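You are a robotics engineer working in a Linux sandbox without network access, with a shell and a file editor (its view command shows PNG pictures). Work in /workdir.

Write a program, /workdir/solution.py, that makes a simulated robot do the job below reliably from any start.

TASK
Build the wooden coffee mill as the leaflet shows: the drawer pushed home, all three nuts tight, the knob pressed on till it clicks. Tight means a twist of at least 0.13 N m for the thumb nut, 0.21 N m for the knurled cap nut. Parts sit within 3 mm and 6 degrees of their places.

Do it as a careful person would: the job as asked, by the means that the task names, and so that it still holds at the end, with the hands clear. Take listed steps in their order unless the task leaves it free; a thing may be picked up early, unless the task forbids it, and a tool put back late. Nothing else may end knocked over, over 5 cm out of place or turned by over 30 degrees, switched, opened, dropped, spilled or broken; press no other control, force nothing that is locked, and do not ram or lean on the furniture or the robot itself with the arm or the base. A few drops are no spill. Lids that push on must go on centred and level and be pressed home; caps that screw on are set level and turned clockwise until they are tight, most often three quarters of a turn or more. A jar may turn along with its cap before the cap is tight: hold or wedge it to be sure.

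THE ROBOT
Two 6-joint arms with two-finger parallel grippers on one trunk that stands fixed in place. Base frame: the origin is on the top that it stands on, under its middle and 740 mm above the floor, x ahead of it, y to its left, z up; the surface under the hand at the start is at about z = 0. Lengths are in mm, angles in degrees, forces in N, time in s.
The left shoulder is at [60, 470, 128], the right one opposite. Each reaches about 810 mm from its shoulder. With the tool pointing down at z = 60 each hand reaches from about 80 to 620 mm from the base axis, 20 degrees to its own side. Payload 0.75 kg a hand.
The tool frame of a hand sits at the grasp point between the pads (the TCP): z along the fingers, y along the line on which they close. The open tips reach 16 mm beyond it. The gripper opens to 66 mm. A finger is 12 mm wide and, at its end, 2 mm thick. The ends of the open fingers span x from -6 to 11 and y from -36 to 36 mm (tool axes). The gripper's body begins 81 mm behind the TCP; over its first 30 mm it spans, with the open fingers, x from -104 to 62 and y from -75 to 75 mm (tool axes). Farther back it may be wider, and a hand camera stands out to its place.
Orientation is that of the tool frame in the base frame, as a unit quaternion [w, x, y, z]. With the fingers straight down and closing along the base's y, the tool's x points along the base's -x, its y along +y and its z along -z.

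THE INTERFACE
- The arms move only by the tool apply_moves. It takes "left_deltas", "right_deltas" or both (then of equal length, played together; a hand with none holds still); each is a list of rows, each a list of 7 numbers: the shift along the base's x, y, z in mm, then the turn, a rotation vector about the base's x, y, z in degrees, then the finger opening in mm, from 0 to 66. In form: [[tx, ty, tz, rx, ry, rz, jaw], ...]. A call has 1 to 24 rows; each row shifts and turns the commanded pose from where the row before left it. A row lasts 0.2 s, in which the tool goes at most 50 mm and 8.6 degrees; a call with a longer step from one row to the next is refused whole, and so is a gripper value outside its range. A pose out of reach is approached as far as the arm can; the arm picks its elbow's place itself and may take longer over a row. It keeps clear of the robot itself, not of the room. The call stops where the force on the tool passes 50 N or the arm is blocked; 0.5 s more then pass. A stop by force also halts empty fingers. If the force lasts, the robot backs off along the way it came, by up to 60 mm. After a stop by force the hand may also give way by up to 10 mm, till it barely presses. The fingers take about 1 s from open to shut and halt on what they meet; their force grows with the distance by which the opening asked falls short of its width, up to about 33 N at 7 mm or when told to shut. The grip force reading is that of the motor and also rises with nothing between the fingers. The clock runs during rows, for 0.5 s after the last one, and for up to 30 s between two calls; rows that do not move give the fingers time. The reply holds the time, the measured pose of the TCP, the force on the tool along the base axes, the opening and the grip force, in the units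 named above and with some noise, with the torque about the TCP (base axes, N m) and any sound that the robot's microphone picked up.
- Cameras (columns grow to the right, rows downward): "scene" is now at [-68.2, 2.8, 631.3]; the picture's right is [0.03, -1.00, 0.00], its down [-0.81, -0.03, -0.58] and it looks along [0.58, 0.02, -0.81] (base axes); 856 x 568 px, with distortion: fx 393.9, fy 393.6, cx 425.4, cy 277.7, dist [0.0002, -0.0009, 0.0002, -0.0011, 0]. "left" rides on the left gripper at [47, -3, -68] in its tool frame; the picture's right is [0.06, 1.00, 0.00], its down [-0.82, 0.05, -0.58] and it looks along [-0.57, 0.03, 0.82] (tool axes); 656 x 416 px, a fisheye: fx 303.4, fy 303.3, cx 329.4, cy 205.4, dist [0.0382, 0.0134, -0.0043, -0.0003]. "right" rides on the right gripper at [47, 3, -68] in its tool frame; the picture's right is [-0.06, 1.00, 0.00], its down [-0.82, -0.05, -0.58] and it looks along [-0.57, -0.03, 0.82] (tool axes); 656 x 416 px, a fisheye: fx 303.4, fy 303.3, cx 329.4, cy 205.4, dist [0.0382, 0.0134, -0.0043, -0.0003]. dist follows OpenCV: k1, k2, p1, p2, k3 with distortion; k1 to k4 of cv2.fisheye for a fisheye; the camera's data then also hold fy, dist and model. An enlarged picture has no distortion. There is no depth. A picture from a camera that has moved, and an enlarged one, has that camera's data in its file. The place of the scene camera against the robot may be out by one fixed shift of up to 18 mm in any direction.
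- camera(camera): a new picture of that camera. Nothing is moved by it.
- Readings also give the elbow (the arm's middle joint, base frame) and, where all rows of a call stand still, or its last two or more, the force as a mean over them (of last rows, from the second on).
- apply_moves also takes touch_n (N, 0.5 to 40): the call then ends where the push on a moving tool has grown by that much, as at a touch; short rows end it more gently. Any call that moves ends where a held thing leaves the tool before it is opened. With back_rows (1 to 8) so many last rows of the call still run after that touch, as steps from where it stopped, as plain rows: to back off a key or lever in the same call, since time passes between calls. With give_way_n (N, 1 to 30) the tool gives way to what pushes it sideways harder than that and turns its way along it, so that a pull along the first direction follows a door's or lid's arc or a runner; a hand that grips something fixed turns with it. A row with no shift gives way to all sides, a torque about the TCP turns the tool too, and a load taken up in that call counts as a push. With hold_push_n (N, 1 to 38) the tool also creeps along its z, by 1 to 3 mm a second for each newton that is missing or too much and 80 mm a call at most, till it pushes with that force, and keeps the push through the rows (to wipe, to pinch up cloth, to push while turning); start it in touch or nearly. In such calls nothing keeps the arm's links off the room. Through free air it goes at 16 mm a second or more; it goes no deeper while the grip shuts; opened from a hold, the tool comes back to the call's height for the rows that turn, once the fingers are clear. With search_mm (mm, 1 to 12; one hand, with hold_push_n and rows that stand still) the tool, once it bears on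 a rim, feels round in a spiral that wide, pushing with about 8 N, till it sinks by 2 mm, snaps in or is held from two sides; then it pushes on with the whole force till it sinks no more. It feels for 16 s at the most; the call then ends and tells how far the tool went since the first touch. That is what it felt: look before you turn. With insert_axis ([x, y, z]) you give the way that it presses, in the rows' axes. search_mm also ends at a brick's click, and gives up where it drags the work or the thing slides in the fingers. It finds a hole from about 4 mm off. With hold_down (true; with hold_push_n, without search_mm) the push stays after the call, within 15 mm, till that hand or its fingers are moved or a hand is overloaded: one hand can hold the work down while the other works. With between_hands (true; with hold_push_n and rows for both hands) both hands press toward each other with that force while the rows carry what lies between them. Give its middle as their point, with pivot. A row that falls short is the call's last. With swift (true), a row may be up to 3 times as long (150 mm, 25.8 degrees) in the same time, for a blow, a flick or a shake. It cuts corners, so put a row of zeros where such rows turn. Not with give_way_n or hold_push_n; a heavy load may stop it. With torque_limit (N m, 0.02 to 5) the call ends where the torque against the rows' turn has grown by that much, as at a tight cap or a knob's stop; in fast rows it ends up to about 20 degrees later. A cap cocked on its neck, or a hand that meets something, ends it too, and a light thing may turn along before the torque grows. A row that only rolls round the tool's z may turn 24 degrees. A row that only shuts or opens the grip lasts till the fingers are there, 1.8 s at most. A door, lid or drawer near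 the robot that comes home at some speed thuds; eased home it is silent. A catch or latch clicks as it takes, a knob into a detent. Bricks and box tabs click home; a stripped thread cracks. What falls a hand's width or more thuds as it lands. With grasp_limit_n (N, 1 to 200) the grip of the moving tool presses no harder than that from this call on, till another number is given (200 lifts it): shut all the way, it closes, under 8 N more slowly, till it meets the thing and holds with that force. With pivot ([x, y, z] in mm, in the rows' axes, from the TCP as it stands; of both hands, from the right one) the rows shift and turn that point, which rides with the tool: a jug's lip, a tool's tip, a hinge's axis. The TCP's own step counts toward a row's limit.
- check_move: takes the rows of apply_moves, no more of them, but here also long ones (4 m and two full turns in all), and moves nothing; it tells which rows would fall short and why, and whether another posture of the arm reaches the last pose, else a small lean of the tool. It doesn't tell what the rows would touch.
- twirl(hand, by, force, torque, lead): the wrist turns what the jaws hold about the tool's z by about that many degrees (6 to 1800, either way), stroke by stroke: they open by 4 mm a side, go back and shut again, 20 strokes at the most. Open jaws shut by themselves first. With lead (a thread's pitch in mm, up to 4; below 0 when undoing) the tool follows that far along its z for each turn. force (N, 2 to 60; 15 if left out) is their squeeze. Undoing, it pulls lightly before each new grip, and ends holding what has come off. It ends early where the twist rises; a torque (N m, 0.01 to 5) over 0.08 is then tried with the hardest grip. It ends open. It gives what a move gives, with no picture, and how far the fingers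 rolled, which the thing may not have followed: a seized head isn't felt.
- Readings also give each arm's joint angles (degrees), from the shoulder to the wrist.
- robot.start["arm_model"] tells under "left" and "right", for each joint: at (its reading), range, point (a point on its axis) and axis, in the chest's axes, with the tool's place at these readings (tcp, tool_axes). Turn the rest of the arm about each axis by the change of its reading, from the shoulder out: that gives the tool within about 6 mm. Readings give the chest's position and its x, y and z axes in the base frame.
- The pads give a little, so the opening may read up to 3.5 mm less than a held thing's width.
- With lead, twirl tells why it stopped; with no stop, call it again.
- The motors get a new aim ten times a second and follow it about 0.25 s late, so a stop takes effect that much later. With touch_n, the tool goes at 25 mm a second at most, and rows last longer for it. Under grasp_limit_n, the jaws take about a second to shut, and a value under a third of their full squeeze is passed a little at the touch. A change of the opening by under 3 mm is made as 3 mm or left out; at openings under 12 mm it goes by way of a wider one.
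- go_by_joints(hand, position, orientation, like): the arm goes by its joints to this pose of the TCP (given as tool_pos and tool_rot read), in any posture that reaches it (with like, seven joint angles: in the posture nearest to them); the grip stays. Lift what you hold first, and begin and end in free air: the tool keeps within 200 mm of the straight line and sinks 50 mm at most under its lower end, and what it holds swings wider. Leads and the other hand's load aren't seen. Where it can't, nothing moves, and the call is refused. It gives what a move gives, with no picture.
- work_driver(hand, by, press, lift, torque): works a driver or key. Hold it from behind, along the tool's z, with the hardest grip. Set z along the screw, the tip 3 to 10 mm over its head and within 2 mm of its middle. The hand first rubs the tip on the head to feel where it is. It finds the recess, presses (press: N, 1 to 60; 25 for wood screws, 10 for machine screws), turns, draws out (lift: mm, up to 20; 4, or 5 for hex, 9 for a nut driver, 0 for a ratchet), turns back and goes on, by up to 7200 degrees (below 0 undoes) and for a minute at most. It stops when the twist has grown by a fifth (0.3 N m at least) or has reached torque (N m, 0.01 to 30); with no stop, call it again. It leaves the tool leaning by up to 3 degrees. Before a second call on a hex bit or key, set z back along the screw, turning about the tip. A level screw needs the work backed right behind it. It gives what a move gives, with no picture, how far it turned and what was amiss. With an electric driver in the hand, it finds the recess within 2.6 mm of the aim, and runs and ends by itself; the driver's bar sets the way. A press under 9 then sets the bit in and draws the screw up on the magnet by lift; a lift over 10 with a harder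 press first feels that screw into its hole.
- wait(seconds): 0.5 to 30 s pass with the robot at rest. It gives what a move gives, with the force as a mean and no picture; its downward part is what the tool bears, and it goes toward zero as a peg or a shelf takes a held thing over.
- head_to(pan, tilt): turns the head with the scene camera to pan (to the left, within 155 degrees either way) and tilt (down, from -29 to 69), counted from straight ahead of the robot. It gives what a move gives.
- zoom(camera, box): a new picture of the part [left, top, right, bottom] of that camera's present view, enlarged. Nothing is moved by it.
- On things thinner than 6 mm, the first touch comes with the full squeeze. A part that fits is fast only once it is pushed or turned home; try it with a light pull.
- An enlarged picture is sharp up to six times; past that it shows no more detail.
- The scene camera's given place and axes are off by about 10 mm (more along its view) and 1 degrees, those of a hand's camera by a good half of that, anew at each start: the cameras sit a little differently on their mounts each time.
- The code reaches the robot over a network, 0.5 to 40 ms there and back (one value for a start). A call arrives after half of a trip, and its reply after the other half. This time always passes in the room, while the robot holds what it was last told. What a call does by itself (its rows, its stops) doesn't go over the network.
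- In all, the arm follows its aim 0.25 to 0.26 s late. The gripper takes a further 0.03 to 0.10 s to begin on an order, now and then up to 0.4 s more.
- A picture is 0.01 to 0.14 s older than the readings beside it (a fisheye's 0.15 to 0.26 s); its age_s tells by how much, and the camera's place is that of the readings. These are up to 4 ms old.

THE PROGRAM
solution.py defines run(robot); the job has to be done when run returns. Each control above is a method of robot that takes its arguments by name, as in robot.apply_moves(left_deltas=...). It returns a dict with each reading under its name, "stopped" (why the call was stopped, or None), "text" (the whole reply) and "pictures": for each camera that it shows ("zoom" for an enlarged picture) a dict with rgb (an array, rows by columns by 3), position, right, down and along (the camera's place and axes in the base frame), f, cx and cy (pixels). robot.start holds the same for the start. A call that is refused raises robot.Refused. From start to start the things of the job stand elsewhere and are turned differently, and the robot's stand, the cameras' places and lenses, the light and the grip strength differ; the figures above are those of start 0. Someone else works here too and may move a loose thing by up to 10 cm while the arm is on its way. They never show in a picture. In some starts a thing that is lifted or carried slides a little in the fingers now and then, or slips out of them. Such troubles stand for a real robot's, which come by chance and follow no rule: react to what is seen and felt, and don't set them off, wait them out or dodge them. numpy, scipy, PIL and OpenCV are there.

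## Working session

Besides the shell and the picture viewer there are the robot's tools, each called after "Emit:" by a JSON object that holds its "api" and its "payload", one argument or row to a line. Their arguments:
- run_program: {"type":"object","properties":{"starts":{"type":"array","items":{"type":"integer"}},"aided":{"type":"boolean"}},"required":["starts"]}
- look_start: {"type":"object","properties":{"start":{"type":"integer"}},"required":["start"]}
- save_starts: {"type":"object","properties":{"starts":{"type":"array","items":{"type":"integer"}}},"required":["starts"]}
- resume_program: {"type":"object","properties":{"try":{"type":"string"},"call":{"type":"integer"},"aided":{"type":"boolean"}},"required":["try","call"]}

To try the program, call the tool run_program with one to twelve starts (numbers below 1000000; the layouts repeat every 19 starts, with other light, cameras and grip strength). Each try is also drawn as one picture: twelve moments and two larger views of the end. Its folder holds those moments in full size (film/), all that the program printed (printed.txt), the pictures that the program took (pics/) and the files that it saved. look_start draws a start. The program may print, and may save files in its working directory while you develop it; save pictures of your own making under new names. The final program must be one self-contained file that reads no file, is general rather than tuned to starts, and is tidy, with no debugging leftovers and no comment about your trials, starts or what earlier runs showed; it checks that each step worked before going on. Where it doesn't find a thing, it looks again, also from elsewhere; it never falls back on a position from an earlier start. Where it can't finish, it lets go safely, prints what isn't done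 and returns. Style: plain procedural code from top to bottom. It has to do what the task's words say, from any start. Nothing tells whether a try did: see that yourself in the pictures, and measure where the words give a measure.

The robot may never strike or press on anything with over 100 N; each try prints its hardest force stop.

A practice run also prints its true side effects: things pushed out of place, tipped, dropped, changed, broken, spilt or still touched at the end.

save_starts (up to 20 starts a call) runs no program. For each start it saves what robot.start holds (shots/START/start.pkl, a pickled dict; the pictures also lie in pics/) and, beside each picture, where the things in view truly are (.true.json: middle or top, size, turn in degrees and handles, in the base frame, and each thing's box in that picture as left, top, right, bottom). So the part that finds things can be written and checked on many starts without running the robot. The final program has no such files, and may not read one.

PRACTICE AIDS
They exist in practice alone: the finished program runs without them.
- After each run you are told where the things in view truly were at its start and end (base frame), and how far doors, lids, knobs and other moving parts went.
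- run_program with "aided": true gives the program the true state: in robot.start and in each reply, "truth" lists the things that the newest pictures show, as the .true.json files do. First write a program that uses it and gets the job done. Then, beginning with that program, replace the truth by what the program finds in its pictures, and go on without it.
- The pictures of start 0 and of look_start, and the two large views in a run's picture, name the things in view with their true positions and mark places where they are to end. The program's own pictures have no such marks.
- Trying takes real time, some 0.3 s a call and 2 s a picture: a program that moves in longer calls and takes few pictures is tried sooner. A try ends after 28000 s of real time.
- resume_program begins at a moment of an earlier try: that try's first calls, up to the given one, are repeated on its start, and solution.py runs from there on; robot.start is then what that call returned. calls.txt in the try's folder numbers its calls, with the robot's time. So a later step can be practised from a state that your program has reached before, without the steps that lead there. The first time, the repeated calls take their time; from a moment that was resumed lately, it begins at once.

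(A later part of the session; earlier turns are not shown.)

```bash
cd /workdir && cat src/g_look.py src/h_plan.py
```

```text
# ---------------------------------------------------------------- looking with the hands' cameras, and calibration

FAIR, ENOUGH, SURE = 0.155, 0.2, 0.29  # shares of a thing's edges found in a picture
ON_TABLE = (30, 30, 3, 0.6, 0.6, 20)  # how far a thing's six freedoms may lie from what is believed of it


def zoom_in(whole, points, margin):
    """An enlarged picture that takes in these points and so many mm around them."""
    height, width = whole['rgb'].shape[:2]
    pixels = np.clip(project(whole, points), 0, [width, height])
    half = np.ptp(pixels, axis=0) / 2 + margin * pixels_per_mm(whole, points.mean(0))
    half = np.maximum(half, width / 13)
    middle = (pixels.min(0) + pixels.max(0)) / 2
    corners = np.clip([middle - half, middle + half], 0, [width, height])
    picture = ask('zoom', camera=whole['camera'], box=[int(v) for v in corners.ravel()])['pictures']['zoom']
    return dict(as_view(picture), at=whole['at'], screens=whole['screens'])


def hand_view(hand, points=None, margin=10.0):
    """A picture from the hand's camera: enlarged on these points if they need less than the whole of it."""
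    known = dict(camera=hand, at=tool_now(hand) @ state['mount'][hand],
                 screens=placed(pair(SCREENS, reading(hand, 'finger_gap')), tool_now(hand)))
    whole = dict(state['lens'][hand], **known)
    if points is None or np.ptp(np.clip(project(whole, points), 0, whole['rgb'].shape[1::-1]), axis=0).max() > 380:
        return dict(as_view(ask('camera', camera=hand)['pictures'][hand]), **known)
    return zoom_in(whole, points, margin)


def shifts_that_fit(solids, T, view, within, others, level):
    """The poses, shifted across the view by up to so many mm, at which the edges agree best with the picture.

    They keep their height if they are to stay level, or else their distance from the camera.
    """
    points, tangents = visible_edges(solids, T, view, others)
    if len(points) < 20:
        return []
    centre = carry(T, points.mean(0))
    scale = pixels_per_mm(view, centre)
    blur = max(within / 25, size(points.std(0)) / 35, 0.3, 1 / scale)
    pixels, normals = edge_pixels(view, T, *(a[::len(points) // 200 + 1] for a in (points, tangents)))
    steps = np.arange(-within, within + 0.01, 1.5 * blur) * scale
    grid = np.stack(np.meshgrid(steps, steps), -1)
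    score = agreement(view, pixels + grid[:, :, None], normals, blur * scale).mean(-1)
    peaks = np.argwhere(score == ndimage.maximum_filter(score, 5))
    peaks = peaks[np.argsort(-score[tuple(peaks.T)])][:3]
    rays = rays_through(view, project(view, centre) + grid[tuple(peaks.T)])
    sight = centre - view['at'][:3, 3]
    rays *= sight[2] / rays[:, 2:] if level and rays[:, 2].max() < -0.4 else size(sight)
    return [(score[tuple(peak)], pose(ray - sight) @ T, blur) for peak, ray in zip(peaks, rays)]


def spun(T, yaws):
    return [T @ flat(0, 0, 0, yaw) for yaw in yaws]


def surest(fits):
    return max(fits, key=lambda fit: fit[1])


def fit_near(solids, poses, view, within, spread, others=()):
    """The best fitting pose within so many mm of one of these, and its share of edges found."""
    level = spread[0] > 3 * spread[2]
    starts = [start for T in poses for start in shifts_that_fit(solids, T, view, within, others, level)]
    starts.sort(key=lambda start: -start[0])
    starts = [(start, wide * blur) for score, start, blur in starts[:4] if score > 0.7 * starts[0][0] for wide in (3, 1.3)]
    fits = []
    for start, reach in starts + [(poses[0], 1.2)]:
        fine = max(0.3, 2.5 / pixels_per_mm(view, start[:3, 3]))
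        fits.append(refine(solids, start, [view], spread, others, np.geomspace(max(reach, fine), fine, 5)))
    return surest(fits)


def fit_among(solids, poses, view, blur, spread, others=()):
    """The best fitting pose near one of these, which lie about twice the blur apart, and its share of edges found."""
    scale, scores = pixels_per_mm(view, poses[0][:3, 3]), []
    for T in poses:
        points, tangents = visible_edges(solids, T, view, others)
        scores.append(agreement(view, *edge_pixels(view, T, points, tangents), blur * scale).sum() / (len(points) + 60)
                      if len(points) else 0)
    fine = max(0.3, 2.5 / scale)
    reaches = np.geomspace(max(2 * blur, fine), fine, 5)
    return surest(refine(solids, poses[i], [view], spread, others, reaches) for i in np.argsort(scores)[-4:])


def calibrate_mount(hand, picture):
    """Finds where the hand's camera truly sits, from how it sees the open fingers."""
    state['lens'][hand] = whole = as_view(picture)
    whole['at'] = inv(arm_pose(hand, angles_now(hand))) @ whole['at']
    edges = [straight_edge(*((ends + Y * reading(hand, 'finger_gap') / 2) * [1, side, 1]), X, -X, 0, 0.7)
             for ends in FINGER_EDGES for side in (-1, 1)]
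    fingers = [dict(plain(box(0, 1, 0, 1, 900, 901)), edges=np.vstack(edges))]
    points, tangents = (a[::4] for a in visible_edges(fingers, np.eye(4), whole))
    shifts = np.stack(np.meshgrid(*[np.arange(-18, 18.1, 1.5)] * 3), -1).reshape(-1, 1, 3)
    score = agreement(whole, *edge_pixels(whole, np.eye(4), points + shifts, tangents), 2.8).mean(1)
    spread = (20, 20, 20, 1, 1, 1)
    fits = [refine(fingers, pose(shifts[i, 0]), [whole], spread, (), (3, 2, 1.3, 0.8, 0.6)) for i in np.argsort(-score)[:4]]
    T = surest(fits)[0]
    close = dict(as_view(ask('zoom', camera=hand, box=[165, 86, 495, 416])['pictures']['zoom']), at=whole['at'])
    T = refine(fingers, T, [whole, close], spread, (), (0.8, 0.5, 0.4))[0]
    state['mount'][hand] = inv(T) @ whole['at']


def look_poses(hand, point, far, count, pitches, suits):
    """Free and reachable poses, as unlike each other as can be, from which the hand's camera sees this point."""
    toward = bearing(point - state['shoulder'][hand])
    poses = []
    for farther in (0, 60, 120):
        seen = state['mount'][hand][:3, 3] + (far + farther) * unit([-0.33, 0, 1])
        for pitch in pitches:
            for yaw in (0, -40, 40, -85, 85):
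                for lean in (0, -15, 15):
                    poses.append(pointing(point, toward + yaw, pitch) @ pose(turn=(lean, 0, 0)) @ pose(-seen))
    poses = np.array(poses)
    angles = angles_for(hand, poses)
    good = within_reach(angles) & (angles[:, 2] > 35)
    good[good] = clearance(hand_solids(66), poses[good], obstacles(hand), 45.0) > 44
    good &= forearm_room(hand, poses, obstacles(hand), 30.0) > 29
    good[good] = [suits(eye) for eye in (poses[good] @ state['mount'][hand])[:, :3, 3]]
    poses, angles, chosen = poses[good], angles[good] * [2, 1, 1, 1, 1, 0.4], [0]
    while len(chosen) < min(count, len(poses)):
        chosen.append(np.linalg.norm(angles[:, None] - angles[chosen], axis=-1).min(1).argmax())
    return poses[chosen] if len(poses) else []


def lookouts(point, far=220, count=3, pitches=(0, 15, 30, 45), hand=None, suits=lambda eye: True):
    """Takes a hand, by default the nearer, to one pose after another from which its camera sees this point."""
    for hand in [hand] if hand else [nearer_hand(point), other(nearer_hand(point))]:
        park(other(hand))
        for T in look_poses(hand, point, far, count, pitches, suits):
            try:
                travel(hand, T)
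            except Failed:
                continue
            if state['jaw'][hand] < 66:
                set_jaw(hand, 66)
            yield hand
            count -= 1
        if not count:
            return


def solve_offsets(sightings):
    """The joints' offsets and the case's place that best explain all the sightings of the case."""
    def misses(x):
        offsets = dict(zip(HANDS, x[:18].reshape(2, 9)))
        errors = np.array([arm_pose(hand, angles, offsets[hand]) @ seen for hand, angles, seen in sightings])
        errors = inv(flat(x[18], x[19], 80, x[20])) @ errors @ pose(80 * Z)
        return np.r_[(x[:18].reshape(2, 9) / [2, 2, 2, 2, 2, 2, 2, 2, 10]).ravel(), errors[:, :3, 3].ravel() / 0.6,
                     Rotation.from_matrix(errors[:, :3, :3]).as_rotvec(degrees=True).ravel() / 0.15]

    case = place_of('case')
    first = np.r_[state['offsets']['left'], state['offsets']['right'], case[:2, 3], yaw_of(case)]
    x = optimize.least_squares(misses, first, loss='soft_l1', max_nfev=40).x
    state['offsets'] = dict(zip(HANDS, x[:18].reshape(2, 9)))
    note_place('case', at=flat(x[18], x[19], 0, x[20]))


def shows_front(view, at):
    """How much speaks for the drawer's opening being where it would be with the case at this pose."""
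    points, tangents = visible_edges(SHAPES['case'], at, view)
    front = (np.abs(points[:, 0]) < 32) & (points[:, 1] < 0) & (np.abs(points[:, 2] - 42) < 28)
    pixels, normals = edge_pixels(view, at, points[front], tangents[front])
    return (agreement(view, pixels, normals, 0.8 * pixels_per_mm(view, at[:3, 3])) - 0.55).sum()


def calibrate_arms():
    """Looks at the case from several sides, and learns from that where its front is and how the readings are off."""
    sightings, front = [], 0.0
    for hand in HANDS:
        seen = 0
        for _ in lookouts(carry(place_of('case'), 70 * Z), 230, 7, hand=hand):
            view = hand_view(hand, dots_of('case'), 15 if seen else 45)
            at, share = fit_near(SHAPES['case'], spun(place_of('case'), [0] if seen else [0, -6, 6]), view,
                                 25 if seen else 70, (30, 30, 30, 5, 5, 5), solids_around('case') + ROBOT)
            if share > ENOUGH:
                seen += 1
                front += shows_front(view, at) - shows_front(view, at @ flat(0, 0, 0, 180))
                sightings.append((hand, angles_now(hand), inv(tool_now(hand)) @ at))
                solve_offsets(sightings)
        if seen < 2:
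            raise Failed(f'the {hand} hand does not get to see the case')
    if front < 0:
        note_place('case', at=place_of('case') @ flat(0, 0, 0, 180))
# ---------------------------------------------------------------- choosing grips

ROUND = np.arange(0, 360, 15)
PITCHES = (0, -15, 15, -30, 30, 45)
LYING = tuple(side * pitch for pitch in (40, 50, 60, 75, 90, 105, 120) for side in (-1, 1))
UPENDED = tuple(side * pitch for pitch in (130, 140, 150, 175) for side in (-1, 1))


def grips(width, spots, turns, pitches, cost=0.0, pad=2.0):
    """Tool poses in a part's frame. A spot is x, y, the height of the fingertips' lowest corner, and a yaw."""
    return [(flat(0, 0, 0, turn) @ pointing((x, y, low + 5 * np.abs(heading(pitch)).sum()), yaw, pitch)
             @ pose((-pad, 0, 5 - TIP[2])), width, cost)
            for x, y, low, yaw in spots for turn in turns for pitch in pitches]


GRIPS = {
    'case': [grip for yaw in (0, -12, 12, -20, 20)
             for grip in grips(53.8, [(0, 0, 86, yaw)], (0, 180), (-40, -30, -15, 30, 38, 45), abs(yaw) / 12)],
    'drawer': grips(56, [(0, 14, 12, 90)], [0], PITCHES + (8, 22, 38)) + grips(56, [(0, 36, 12, 90)], [0], PITCHES, 1.0)
    + grips(56, [(0, 36, 12, -90), (0, 70, 12, -90), (0, 70, 12, 90)], [0], PITCHES, 2.0),
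    'shaft': grips(12, [(0, 0, 72, 0)], ROUND, PITCHES + LYING),
    'ring': grips(45.9, [(0, 0, 9.5, 0)], ROUND, PITCHES + LYING)
    + grips(45.9, [(0, 0, 3, yaw) for yaw in range(45, 136, 15)], (0, 180), UPENDED),
    'hopper': grips(3.2, [(0, -37.2, 37, 0), (0, 37.2, 37, 0)], ROUND, PITCHES + (-50, -40, 38, 55))
    + grips(3.4, [(0, -29.1, 0, 0), (0, 29.1, 0, 0)], ROUND, UPENDED),
    'bridge': grips(25.9, [(0, 0, 2, 0)], (0, 180), PITCHES)
    + grips(25.9, [(0, 0, 2, yaw) for yaw in (-30, -15, 15, 30)], (0, 180), PITCHES, 0.5),
    'thumb nut': grips(22.3, [(0, 0, 2.5, 0)], ROUND, PITCHES + LYING, pad=0),
    'collar': grips(20.8, [(0, 0, 2.5, 0)], ROUND, PITCHES + LYING),
    'wheel': grips(35, [(0, 0, 2, 0)], ROUND, PITCHES) + grips(35, [(0, 0, -0.5, 0)], ROUND, LYING, 1.0),
    'crank': grips(11.7, [(22, 0, 2, 0), (22, 0, 2, 180)], [0], PITCHES)
    + grips(21.9, [(0, 0, 2.5, yaw) for yaw in (-40, -20, 20, 40, 140, 160, 200, 220)], [0], PITCHES, 3.0),
    'cap nut': grips(23.5, [(0, 0, 2.5, 0)], ROUND, PITCHES + LYING, pad=0),
    'knob': grips(29.6, [(0, 0, 22, 0)], ROUND, PITCHES + LYING + UPENDED),
}
PERIOD = {'case': 360, 'drawer': 360, 'crank': 360, 'ring': 180, 'bridge': 180, 'shaft': 60}  # the rest are round
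LEVEL = 0.14  # how much the line on which the fingers close may slope
HOVER = 60.0  # how far back from a grip the hand first looks


def wide_for(width):
    return min(66.0, width + 14)


def loose_for(width):
    return min(66.0, width + 8)


def strain(hand, poses):
    """How awkward each pose is for the arm; without limit where it is out of reach."""
    q = angles_for(hand, poses)
    pitch = np.degrees(np.arccos(np.clip(-poses[..., 2, 2], -1, 1)))
    cost = ((np.maximum(48 - q[..., 2], 0) / 12) ** 2 + (pitch / 28) ** 2 + (q[..., 5] / 140) ** 4
            + (np.maximum(30 - q[..., 4], 0) / 10) ** 2)
    return np.where(within_reach(q), cost, np.inf)


def effort(hand, ways, opening, strangers, familiars):
    """The cost of each way, which is a row of tool poses: its strain, and how near it comes to things.

    The hand is meant to come close to the familiars.
    """
    cost = strain(hand, ways).max(1)
    good = np.flatnonzero(np.isfinite(cost))
    if len(good):
        poses = ways[good].reshape(-1, 4, 4)
        _, first, again = np.unique(np.round(poses.reshape(-1, 16), 1) + 0.0, True, True, axis=0)
        room = np.minimum.reduce([clearance(hand_solids(opening), poses[first], strangers, 16.0),
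                                  clearance(pair(FINGERS, opening), poses[first], familiars, 4.0) * 4 + 8,
                                  clearance(PALM, poses[first], familiars, 16.0),
                                  forearm_room(hand, poses[first], strangers + familiars, 16.0)])
        room = room[again.ravel()].reshape(len(good), -1).min(1)
        cost[good] += np.where(room > 4, (np.maximum(16 - room, 0) / 5) ** 2, np.inf)
    return cost


def mill_effort(hand, ways, opening, *but):
    """The cost of each way to a place at the mill or on the table."""
    mill = [name for name in things if name == 'case' or 'seat' in things[name]]
    rest = [name for name in things if name not in mill]
    return effort(hand, ways, opening, solids_around(*mill, *but) + ROBOT, solids_around(*rest, *but) + TABLE)


def poor_sight(hand, poses, point):
    """The cost of having this point far from the middle of the camera's view."""
    seen = unit(carry(inv(poses @ state['mount'][hand]), [point])[:, 0])
    return beyond(np.degrees(np.arccos(seen[:, 2])), 35, 60)


def pick_costs(hand, name, at, suits):
    """For each grip, the cost of taking the thing from this place. Grips that have been tried in vain cost more."""
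    tools, widths, costs = map(np.array, zip(*GRIPS[things[name]['kind']]))
    costs[[not suits(tool) for tool in tools]] = np.inf
    tools = at @ tools
    ways = np.stack([tools @ pose(-back * Z) for back in np.linspace(0, HOVER, 4)], 1)
    costs[(np.abs(tools[:, 2, 1]) > LEVEL) | (tools[:, 2, 2] > -0.6)] = np.inf
    for tried in state['tried'].get((hand, name), []):
        costs += 3 * np.exp(-4 * ((tools - tried)[:, :3, :3] ** 2).sum((1, 2)))
    for width in set(widths):
        which = (widths == width) & np.isfinite(costs)
        costs[which] += effort(hand, ways[which], wide_for(width), solids_around(name) + ROBOT,
                               placed(shape_of(name), at) + TABLE)
    return costs


def turned_ways(name, at):
    return np.array([at @ flat(0, 0, 0, turn) for turn in range(0, 360, PERIOD.get(things[name]['kind'], 15))])


def best_grip(name, at, goals, backs, suits=lambda grip: True, watched=None):
    """The cheapest way to bring a thing from a place to one of the goals: its cost, hand, grip, width and goal.

    backs are the steps from the goal through which it comes in; the camera is to see the watched point from the last.
    """
    kind = things[name]['kind']
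    tools, widths, _ = map(np.array, zip(*GRIPS[kind]))
    plans = [(np.inf,)]
    for hand in HANDS:
        costs = pick_costs(hand, name, at, suits)
        for width in set(widths):
            which = np.flatnonzero((widths == width) & np.isfinite(costs))
            ways = np.array(backs) @ (goals[None] @ tools[which, None]).reshape(-1, 1, 4, 4)
            total = np.where(np.abs(ways[:, 0, 2, 1]) > LEVEL, np.inf, 0)
            total[total == 0] = mill_effort(hand, ways[total == 0], loose_for(width), name)
            if watched is not None:
                total += poor_sight(hand, ways[:, -1], watched)
            total = total.reshape(len(which), len(goals)) + costs[which, None]
            if len(which):
                i, j = np.unravel_index(total.argmin(), total.shape)
                plans.append((total[i, j], hand, tools[which[i]], width, goals[j]))
    return min(plans, key=lambda plan: plan[0])
```

```bash
cd /workdir && cat src/h_spots.py src/h_zfind.py
```

```text
# ---------------------------------------------------------------- choosing places on the table

def loose_things():
    return [name for name, thing in things.items() if 'at' in thing and name != 'case']


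def learn_table():
    """The table is only known to be there among the things and the robot's own feet."""
    feet = all_dots(ROBOT)
    dots = np.vstack([feet[feet[:, 0] > 0]] + [dots_of(name) for name in things if not missing([name])])
    state['table'] = cv2.convexHull(dots[dots[:, 2] < 30, :2].astype(np.float32))


def table_spots(margin):
    grid = [(x, y) for x in range(-450, 600, 15) for y in range(-390, 400, 15)]
    return np.array([(x, y, 0.0) for x, y in grid if cv2.pointPolygonTest(state['table'], (x, y), True) > margin])


def from_shoulders(points):
    """How far the points are from each of the shoulders, as seen from above."""
    return np.array([np.linalg.norm((points - state['shoulder'][hand])[..., :2], axis=-1) for hand in HANDS])


def nearer_hand(point):
    return HANDS[from_shoulders(point).argmin()]


def beyond(value, easy, most):
    """A cost that begins where the value is no longer easy, and has no limit past the most."""
    return np.where(value < most, 4 * (np.maximum(value - easy, 0) / (most - easy)) ** 2, np.inf)


def skyline(solids):
    """The highest dot over each small patch of the table, as far as it may be in a hand's way."""
    dots = all_dots(solids)
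    dots = dots[np.argsort(-dots[:, 2])]
    dots = dots[dots[:, 2] < 330]
    return dots[np.unique(np.round(dots[:, :2] / 14), axis=0, return_index=True)[1]]


def outside(points, x, y0, y1):
    """How far points are from a rectangle that reaches this far to both sides of the y axis."""
    u, v = points[..., 0], points[..., 1]
    return np.hypot(np.maximum(np.abs(u) - x, 0), np.maximum(np.maximum(y0 - v, v - y1), 0))


def room_to_work(dots, goals):
    """How much room the dots leave for sliding the case to each of the goals, and for putting the drawer in there."""
    now = place_of('case')
    seen, front = carry(inv(goals), dots), -80 if 'seat' in things['drawer'] else -64
    room = outside(seen, 68, front, 64) - 14 - 0.35 * dots[:, 2]
    if 'seat' not in things['drawer']:
        room = np.minimum(room, outside(seen, 29, -210, -56) - 20 - 0.45 * np.minimum(dots[:, 2], 130))
    steps = np.array([gap(now, goal) for goal in goals])
    for share in (0.2, 0.4, 0.6, 0.8):
        between = np.tile(now, (len(goals), 1, 1))
        between[:, :3, :3] = euler('Z', [yaw_of(now) + share * steps[:, 5]])
        between[:, :3, 3] += share * steps[:, :3]
        room = np.minimum(room, outside(carry(inv(between), dots), 68, front, 64) - 10)
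    return room


def can_take(name):
    return any(pick_costs(hand, name, place_of(name), lambda grip: True).min() < 6 for hand in HANDS)


def hemmed_in(goal):
    """The parts that no hand could take in their turn, if the mill were built at this place."""
    known, names = dict(things), set()
    note_place('case', at=goal)
    for name in SEATS:
        if 'at' in things[name] and not can_take(name):
            names.add(name)
        note_place(name, seat=in_case(seat_of(name)))
    things.update(known)
    return names


def work_places():
    """Places for the case, the handiest first, each with the parts that would be in the way."""
    now = place_of('case')
    spots = table_spots(55)
    spots = spots[(np.linalg.norm(spots - now[:3, 3], axis=1) < 240) & (from_shoulders(spots).min(0) < 490)
                  & (from_shoulders(spots).max(0) < 700)]
    goals = np.array([flat(*spot[:2], 0, yaw_of(now) + turn) for spot in [now[:3, 3], *spots] for turn in range(-90, 91, 15)])
    far = from_shoulders(carry(goals, [(0, 0, 0), (POSTS[0], 0, 0), (POSTS[1], 0, 0)]))
    ways = np.array([[in_case(drawer_at(*step)) @ grip for step in DRAWER_WAY]
                     for grip, _, cost in GRIPS['drawer'] if not cost and grip[1, 2] > 0.2])
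    fitting = {'cap nut': beyond(far[..., 0], 440, 492), 'thumb nut 1': beyond(far[..., 1], 455, 515),
               'thumb nut 2': beyond(far[..., 2], 455, 515), 'shaft': beyond(far[..., 0], 490, 640),
               'drawer': np.array([strain(hand, goals[:, None, None] @ ways).max(2).min(1) for hand in HANDS])}
    shift, turn = np.linalg.norm(goals[:, :2, 3] - now[:2, 3], axis=1), np.abs(wrap(bearing(goals[:, :3, 0].T) - yaw_of(now)))
    costs = (shift + turn > 1) * 2 + shift / 70 + turn / 35
    parts = [name for name in loose_things() if name in SEATS]
    for name in parts:
        relay = (from_shoulders(place_of(name)[:3, 3]) > (535 if 'nut' in name else 590)) * {'shaft': 6, 'drawer': 4}.get(name, 1.5)
        costs += (fitting.get(name, beyond(far[..., 0], 480, 600) / 2) + relay[:, None]).min(0)
    goals, costs = goals[np.isfinite(costs)], costs[np.isfinite(costs)]
    costs += beyond(-room_to_work(skyline(solids_around('case', *parts) + ROBOT), goals).min(1), -10, 5)
    rooms = {name: room_to_work(skyline(placed(shape_of(name), place_of(name))), goals).min(1) for name in parts}
    for name, room in rooms.items():
        costs += np.minimum(beyond(-room, -25, 0) / 4, 3) * (4 if name == 'shaft' else 1)
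    hopeless = hemmed_in(flat(2000, 0, 0))
    while costs.min(initial=np.inf) < np.inf:
        i = costs.argmin()
        hemmed = hemmed_in(goals[i]) - hopeless
        if all(map(can_take, hemmed)):
            yield goals[i], [name for name in parts if rooms[name][i] <= 0 or name in hemmed]
            costs[(np.abs(goals - goals[i]) < [0.01, 0.01, 0.01, 25]).all((1, 2))] = np.inf
        else:
            costs[np.linalg.norm(goals[:, :3, 3] - goals[i, :3, 3], axis=1) < 25] = np.inf


def free_spots(name):
    """Places with room to set this thing down, and a cost for how tight each is."""
    spots, dots = table_spots(25), skyline(solids_around(name) + ROBOT)
    own = all_dots(shape_of(name))
    radius = size(np.ptp(own, axis=0)[:2]) / 2
    room = (np.linalg.norm(spots[:, None, :2] - dots[:, :2], axis=-1) - 0.5 * np.minimum(dots[:, 2], 160)).min(1)
    room = np.minimum(room, 20 + room_to_work(spots, state['work place'][None])[0]) - radius
    return spots, beyond(-room, -45, -15)
# ---------------------------------------------------------------- finding things on the table
# A tint is a colour against the table's, in logarithms: how bright, how much redder than green, greener than blue.

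BARE, IRON, STEEL = (-0.1, 0, 0), (-1.45, 0.04, 0.04), (-0.35, 0, 0.02)
TINTS = {'case': IRON, 'drawer': (-0.9, 0.37, 0.43), 'hopper': (-1.2, -0.5, 0.3), 'bridge': IRON, 'crank': IRON,
         'wheel': (-1.2, 1.1, 0.4), 'collar': (-0.8, -0.35, -0.45), 'thumb nut': (-0.7, 0.2, 0.95),
         'knob': (-0.95, 0.3, 0.25), 'ring': STEEL, 'shaft': STEEL, 'block': (-0.2, 0.07, 0.28), 'cap nut': STEEL}
RESTS = {'case': [0], 'drawer': [0, 90, 180, 270], 'hopper': [0, 75, 180], 'bridge': [0], 'crank': [0, 90, 270],
         'knob': [83, 0, 180], 'ring': [0, 90, 180], 'shaft': [0, 96], 'cap nut': [0, 90, 180], 'thumb nut': [0, 90],
         'collar': [0, 90], 'wheel': [0, 90], 'block': [0, 90]}  # the tilts at which things can lie
PLATES = [box(-185, 185, y - 120, y + 120, 0, 3, spacing=30) for y in (-470, 470)]  # dark, under the arms
PANS = (0, 70, -70, 140, -140)
CELL = 2.5
GRID = np.stack(np.meshgrid(np.arange(-500, 800, CELL), np.arange(-700, 700, CELL), 0.0), -1)[:, :, 0]

# How dark the leaflet is, from 0 to 9, in squares of 15 mm: twenty rows from its top down.
INK = """
0445445443345554246330000000 1222233221231122221222100021 2000342001530002220023300052 0010000100000100011200014300
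0286200443000310034421048800 0799501554002551145543048720 0688403853002431255455354551 1012011111120111333334432221
3000221001530004420015410021 0032000100000000000000001200 0043000241010420003810004200 0355200454023210030300015410
0343100443025453145421024310 1011111010113223122343112100 4000333001600000400111113000 0000000000000046200003889300
0021000170000078500003979300 0021010050000399800003979400 1134321220000398600002787300 2343123111111113111111121111
"""


def free_pixels(view):
    """Where the picture shows neither the robot nor a thing that is already known."""
    covered = np.zeros(view['rgb'].shape[:2], np.uint8)
    hands = [body for hand in HANDS for body in placed(hand_solids(reading(hand, 'finger_gap')), tool_now(hand))]
    for body in solids_around() + ROBOT + PLATES + hands:
        dots = all_dots([body])
        dots = dots[carry(inv(view['at']), dots)[:, 2] > 25]
        if len(dots):
            cv2.fillConvexPoly(covered, cv2.convexHull(project(view, dots).astype(np.int32)), 1)
    return cv2.dilate(covered, np.ones((7, 7), np.uint8)) == 0


def on_grid(view, image, height):
    """The image as it would lie on a level at this height; zero where the view doesn't reach."""
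    pixels = project(view, GRID + height * Z)
    return sample(image.astype(np.float32), pixels) * in_frame(view, pixels)


def soft(image, width):
    return cv2.GaussianBlur(image, (0, 0), width)


def cells_in(outline):
    mask = np.zeros(GRID.shape[:2], np.uint8)
    return cv2.fillConvexPoly(mask, cv2.convexHull(((outline - GRID[0, 0, :2]) / CELL).astype(np.int32)), 1) > 0


def likeness(tints, tint):
    return np.exp(-0.5 * (((tints - tint) / [0.45, *[0.06 + 0.25 * size(tint[1:])] * 2]) ** 2).sum(-1))


def chart(view):
    """What a view shows of the table: its free pixels, their tints and slopes, and the cells that lie on the table."""
    free = free_pixels(view)
    bare = (on_grid(view, free, 0) > 0.9) & cells_in(state['table'])
    if bare.sum() < 300:
        return None
    logs = np.log(view['rgb'].astype(np.float32) + 12)
    red, green, blue = np.moveaxis(logs - np.median(sample(logs, project(view, GRID[bare])), 0), -1, 0)
    tints = np.dstack([(red + green + blue) / 3, red - green, green - blue])
    slopes = np.array([cv2.Sobel(soft(logs, 1.0), cv2.CV_32F, dx, 1 - dx) / 8 for dx in (1, 0)])
    slopes /= np.sqrt((slopes ** 2).sum((0, 3)) + 0.05 ** 2)[..., None]
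    patches = ndimage.label(on_grid(view, likeness(tints, BARE) * ((slopes ** 2).sum((0, 3)) < 0.3), 0) > 0.3)[0]
    top = bare | np.isin(patches, patches[bare & (patches > 0)])
    top = cells_in(GRID[top, :2]) & (from_shoulders(GRID).min(0) < 660)
    if place_of('leaflet') is not None:
        top &= carry(inv(place_of('leaflet')), GRID)[..., 1] < 80
    return free, tints, slopes, top


def likely_spots(view, kind):
    """Places where the view shows a patch of this kind's tint and size, with edges all round and table beyond."""
    charted, dots = chart(view), all_dots(SHAPES[kind])
    if charted is None:
        return []
    free, tints, slopes, top = charted
    height, width = dots[:, 2].max() / 2, np.ptp(dots, axis=0)[:2].max() / 3 / CELL
    xx, yy, xy = (soft(on_grid(view, (slopes[i] * slopes[j]).sum(-1) * free, height), width)
                  for i, j in ((0, 0), (1, 1), (0, 1)))
    table, seen = (soft(on_grid(view, image * free, height), 2 * width + 6) for image in (likeness(tints, BARE), 1))
    score = soft(on_grid(view, likeness(tints, TINTS[kind]) * free, height), width) * (table / (seen + 0.05)) ** 2
    score *= np.sqrt(np.abs(xx + yy - 0.9 * np.hypot(xx - yy, 2 * xy))) * (0.15 + 0.85 * top)
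    score *= from_shoulders(GRID).min(0) < 740
    peaks = (score == ndimage.maximum_filter(score, int(2 * width) + 9)) & (score > max(0.004, 0.2 * score.max()))
    return sorted(zip(score[peaks], GRID[peaks]), key=lambda peak: -peak[0])[:5]


def on_spot(kind, poses, spot):
    """The poses shifted so that a thing of this kind touches the table, with its middle over the spot."""
    poses = np.array(poses)
    dots = carry(poses, all_dots(SHAPES[kind]))
    poses[:, :2, 3] += spot[:2] - (dots.min(1) + dots.max(1))[:, :2] / 2
    poses[:, 2, 3] -= dots[..., 2].min(1)
    return poses


def rests(kind, spot, tilt):
    """The poses in which a thing of this kind rests on the spot at this tilt."""
    T = pose(turn=tilt * (X if kind == 'crank' else -Y))
    length = size(np.ptp(carry(T, all_dots(SHAPES[kind])), axis=0)[:2])
    yaws = FACETS.get(kind, [0])
    if tilt % 180 or kind in PERIOD:
        yaws = np.arange(0, 360 if tilt % 180 else PERIOD[kind], np.clip(800 / length, 5, 20))
    return on_spot(kind, [flat(0, 0, 0, yaw) @ T for yaw in yaws], spot)


def come_to_rest(name, at):
    """How a thing lies after it has been let go in this pose."""
    kind, tilt = things[name]['kind'], tilt_of(at)
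    fall = min((rest - tilt for rest in RESTS[kind]), key=abs)
    dots = carry(at, all_dots(SHAPES[kind]))
    return on_spot(kind, [pose(turn=fall * unit(np.cross(Z, at[:3, 2]))) @ at], (dots.min(0) + dots.max(0)) / 2)[0]


def fit_at(view, kind, spot, spread=ON_TABLE):
    """Enlarges the view on a spot and fits a thing of this kind there. Returns how sure that is, and the pose."""
    dots, free = all_dots(SHAPES[kind]), free_pixels(view).astype(np.float32)
    length = np.ptp(dots, axis=0).max()
    within, fits = 8 + 0.3 * length, []
    ways = [rests(kind, spot, tilt) for tilt in RESTS[kind]]
    close = zoom_in(view, carry(np.concatenate(ways), dots[::10]).reshape(-1, 3), within + 5)
    for poses in ways:
        at, share = fit_near(SHAPES[kind], poses, close, within, spread, solids_around() + ROBOT)
        pixels = project(view, carry(at, dots))
        fits.append((share * (0.7 if fits else 1) * min(1.0, (sample(free, pixels) * in_frame(view, pixels)).mean() / 0.7), at))
        if fits[-1][0] > SURE:
            break
    return max(fits, key=lambda fit: fit[0])


def fit_leaflet(view):
    """The upright pose at which the leaflet's ink matches the picture best, and how well, up to 1."""
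    sheet = np.stack(np.meshgrid(np.arange(-202.5, 203, 15), np.arange(284.5, -1, -15), 0.0), -1).reshape(-1, 3)
    ink = np.array([float(digit) for digit in INK if digit.isdigit()])
    sheet, dark = carry(SHAPES['leaflet'][0]['at'], sheet), -soft(view['tone'].mean(2), 3)

    def match(places, step):
        poses = np.tile(np.eye(4), (len(places), 1, 1))
        poses[:, :3, :3], poses[:, :2, 3] = euler('Z', [places[:, 2]]), places[:, :2]
        pixels = project(view, carry(poses, sheet[::step]))
        seen, values = in_frame(view, pixels), sample(dark, pixels)
        values = (values - (values * seen).sum(1, keepdims=True) / (seen.sum(1, keepdims=True) + 1e-9)) * seen
        return unit(values) @ unit(ink[::step] - ink[::step].mean())

    spots = GRID[::5, ::5].reshape(-1, 3)
    spots = spots[in_frame(view, project(view, spots)) & (np.linalg.norm(spots, axis=1) < 850)]
    places = [np.c_[spots[:, :2], bearing(spots.T) - 90 + turn] for turn in range(-45, 46, 6)]
    scores = np.concatenate([match(some, 5) for some in places])
    steps = np.stack(np.meshgrid(*[np.arange(-2, 3)] * 3), -1).reshape(-1, 3) * [3, 3, 1.5]
    places = (np.vstack(places)[np.argsort(-scores)[:30], None] + steps).reshape(-1, 3)
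    scores = match(places, 1)
    x, y, yaw = places[scores.argmax()]
    return flat(x, y, 0, yaw), scores.max()


def head_view(pan):
    for hand in HANDS:
        park(hand)
    ask('head_to', pan=pan, tilt=64)
    view = as_view(ask('camera', camera='scene')['pictures']['scene'])
    return dict(view, camera='scene', at=view['at'] @ state['head'])


def correct_head(view, seen, true):
    """Takes the head's camera to sit so that what it saw at one pose is at the other."""
    state['head'] = state['head'] @ inv(view['at']) @ true @ inv(seen) @ view['at']
    view['at'] = true @ inv(seen) @ view['at']


def find_case():
    for pan in PANS:
        view = head_view(pan)
        for _, spot in likely_spots(view, 'case'):
            share, at = fit_at(view, 'case', spot, (30, 30, 30, 3, 3, 20))
            if share > ENOUGH:
                note_place('case', at=flat(*at[:2, 3], 0, yaw_of(at)))
                correct_head(view, at, place_of('case'))
                return view
    raise Failed('the case is nowhere to be seen')


def find_leaflet():
    best = 0.5
    for pan in PANS:
        at, match = fit_leaflet(head_view(pan))
        if match > best:
            best = match
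            note_place('leaflet', at=at)
        if best > 0.75:
            return


def vantage_views(near):
    """One view of the table after another: from the head, and from the hands, beginning near this point."""
    yield head_view(0)
    yield from map(hand_view, lookouts(near, 260, 2))
    yield from map(head_view, PANS[1:])
    spots = table_spots(-60)
    while len(spots):
        near = spots[np.linalg.norm(spots - near, axis=1).argmin()]
        spots = spots[np.linalg.norm(spots - near, axis=1) > 220]
        yield from map(hand_view, lookouts(near, 260, 1))


def look_closer(name, point):
    if min(distance(body, carry(inv(body['at']), point)) for body in solids_around() + ROBOT) < 3:
        return
    for hand in lookouts(point, 200, 2, (15, 0, 30)):
        share, at = fit_at(hand_view(hand), things[name]['kind'], point)
        if share > FAIR:
            note_place(name, at=at)
        if not FAIR / 2 < share <= FAIR:
            return


def search(names, near):
    """Finds these things on the table. What a view leaves in doubt, a hand goes to look at."""
    for number, view in enumerate(vantage_views(near)):
        doubts = []
        for name in missing(names):
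            kind, guesses = things[name]['kind'], []
            for score, spot in likely_spots(view, kind):
                share, at = fit_at(view, kind, spot)
                if share > SURE and (number == 0 or view['camera'] in HANDS):
                    note_place(name, at=at)
                    break
                if share > 0.05:
                    guesses.append((score * share, share, name, carry(at, all_dots(SHAPES[kind]).mean(0))))
            doubts += sorted(guesses, key=lambda guess: -guess[0])[:2]
        for _, _, name, point in sorted(doubts, key=lambda doubt: -doubt[1]):
            if missing([name]):
                look_closer(name, point)
        if not missing(names) or number > 1 and not missing(SEATS):
            return
    raise Failed(f'the {missing(names)[0]} is nowhere to be seen')


def survey():
    """Finds everything on the table, and calibrates the cameras and the arms on the way."""
    names = sorted([*SEATS, 'block'], key=lambda name: list(TINTS).index(name.rstrip(' 12')))
    things.update({name: dict(kind=name.rstrip(' 12')) for name in ['case', 'leaflet', *names]})
    for hand in HANDS:
        calibrate_mount(hand, state['robot'].start['pictures'][hand])
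    for hand in HANDS:
        relax(hand)
    learn_table()
    view = find_case()
    find_leaflet()
    first = place_of('case')
    calibrate_arms()
    case = place_of('case')
    correct_head(view, min(spun(first, (0, 180)), key=lambda at: abs(gap(at, case)[5])), case)
    find_leaflet()
    learn_table()
    search(names, case[:3, 3] + 120 * unit(case[:3, 3]))
    learn_table()
```

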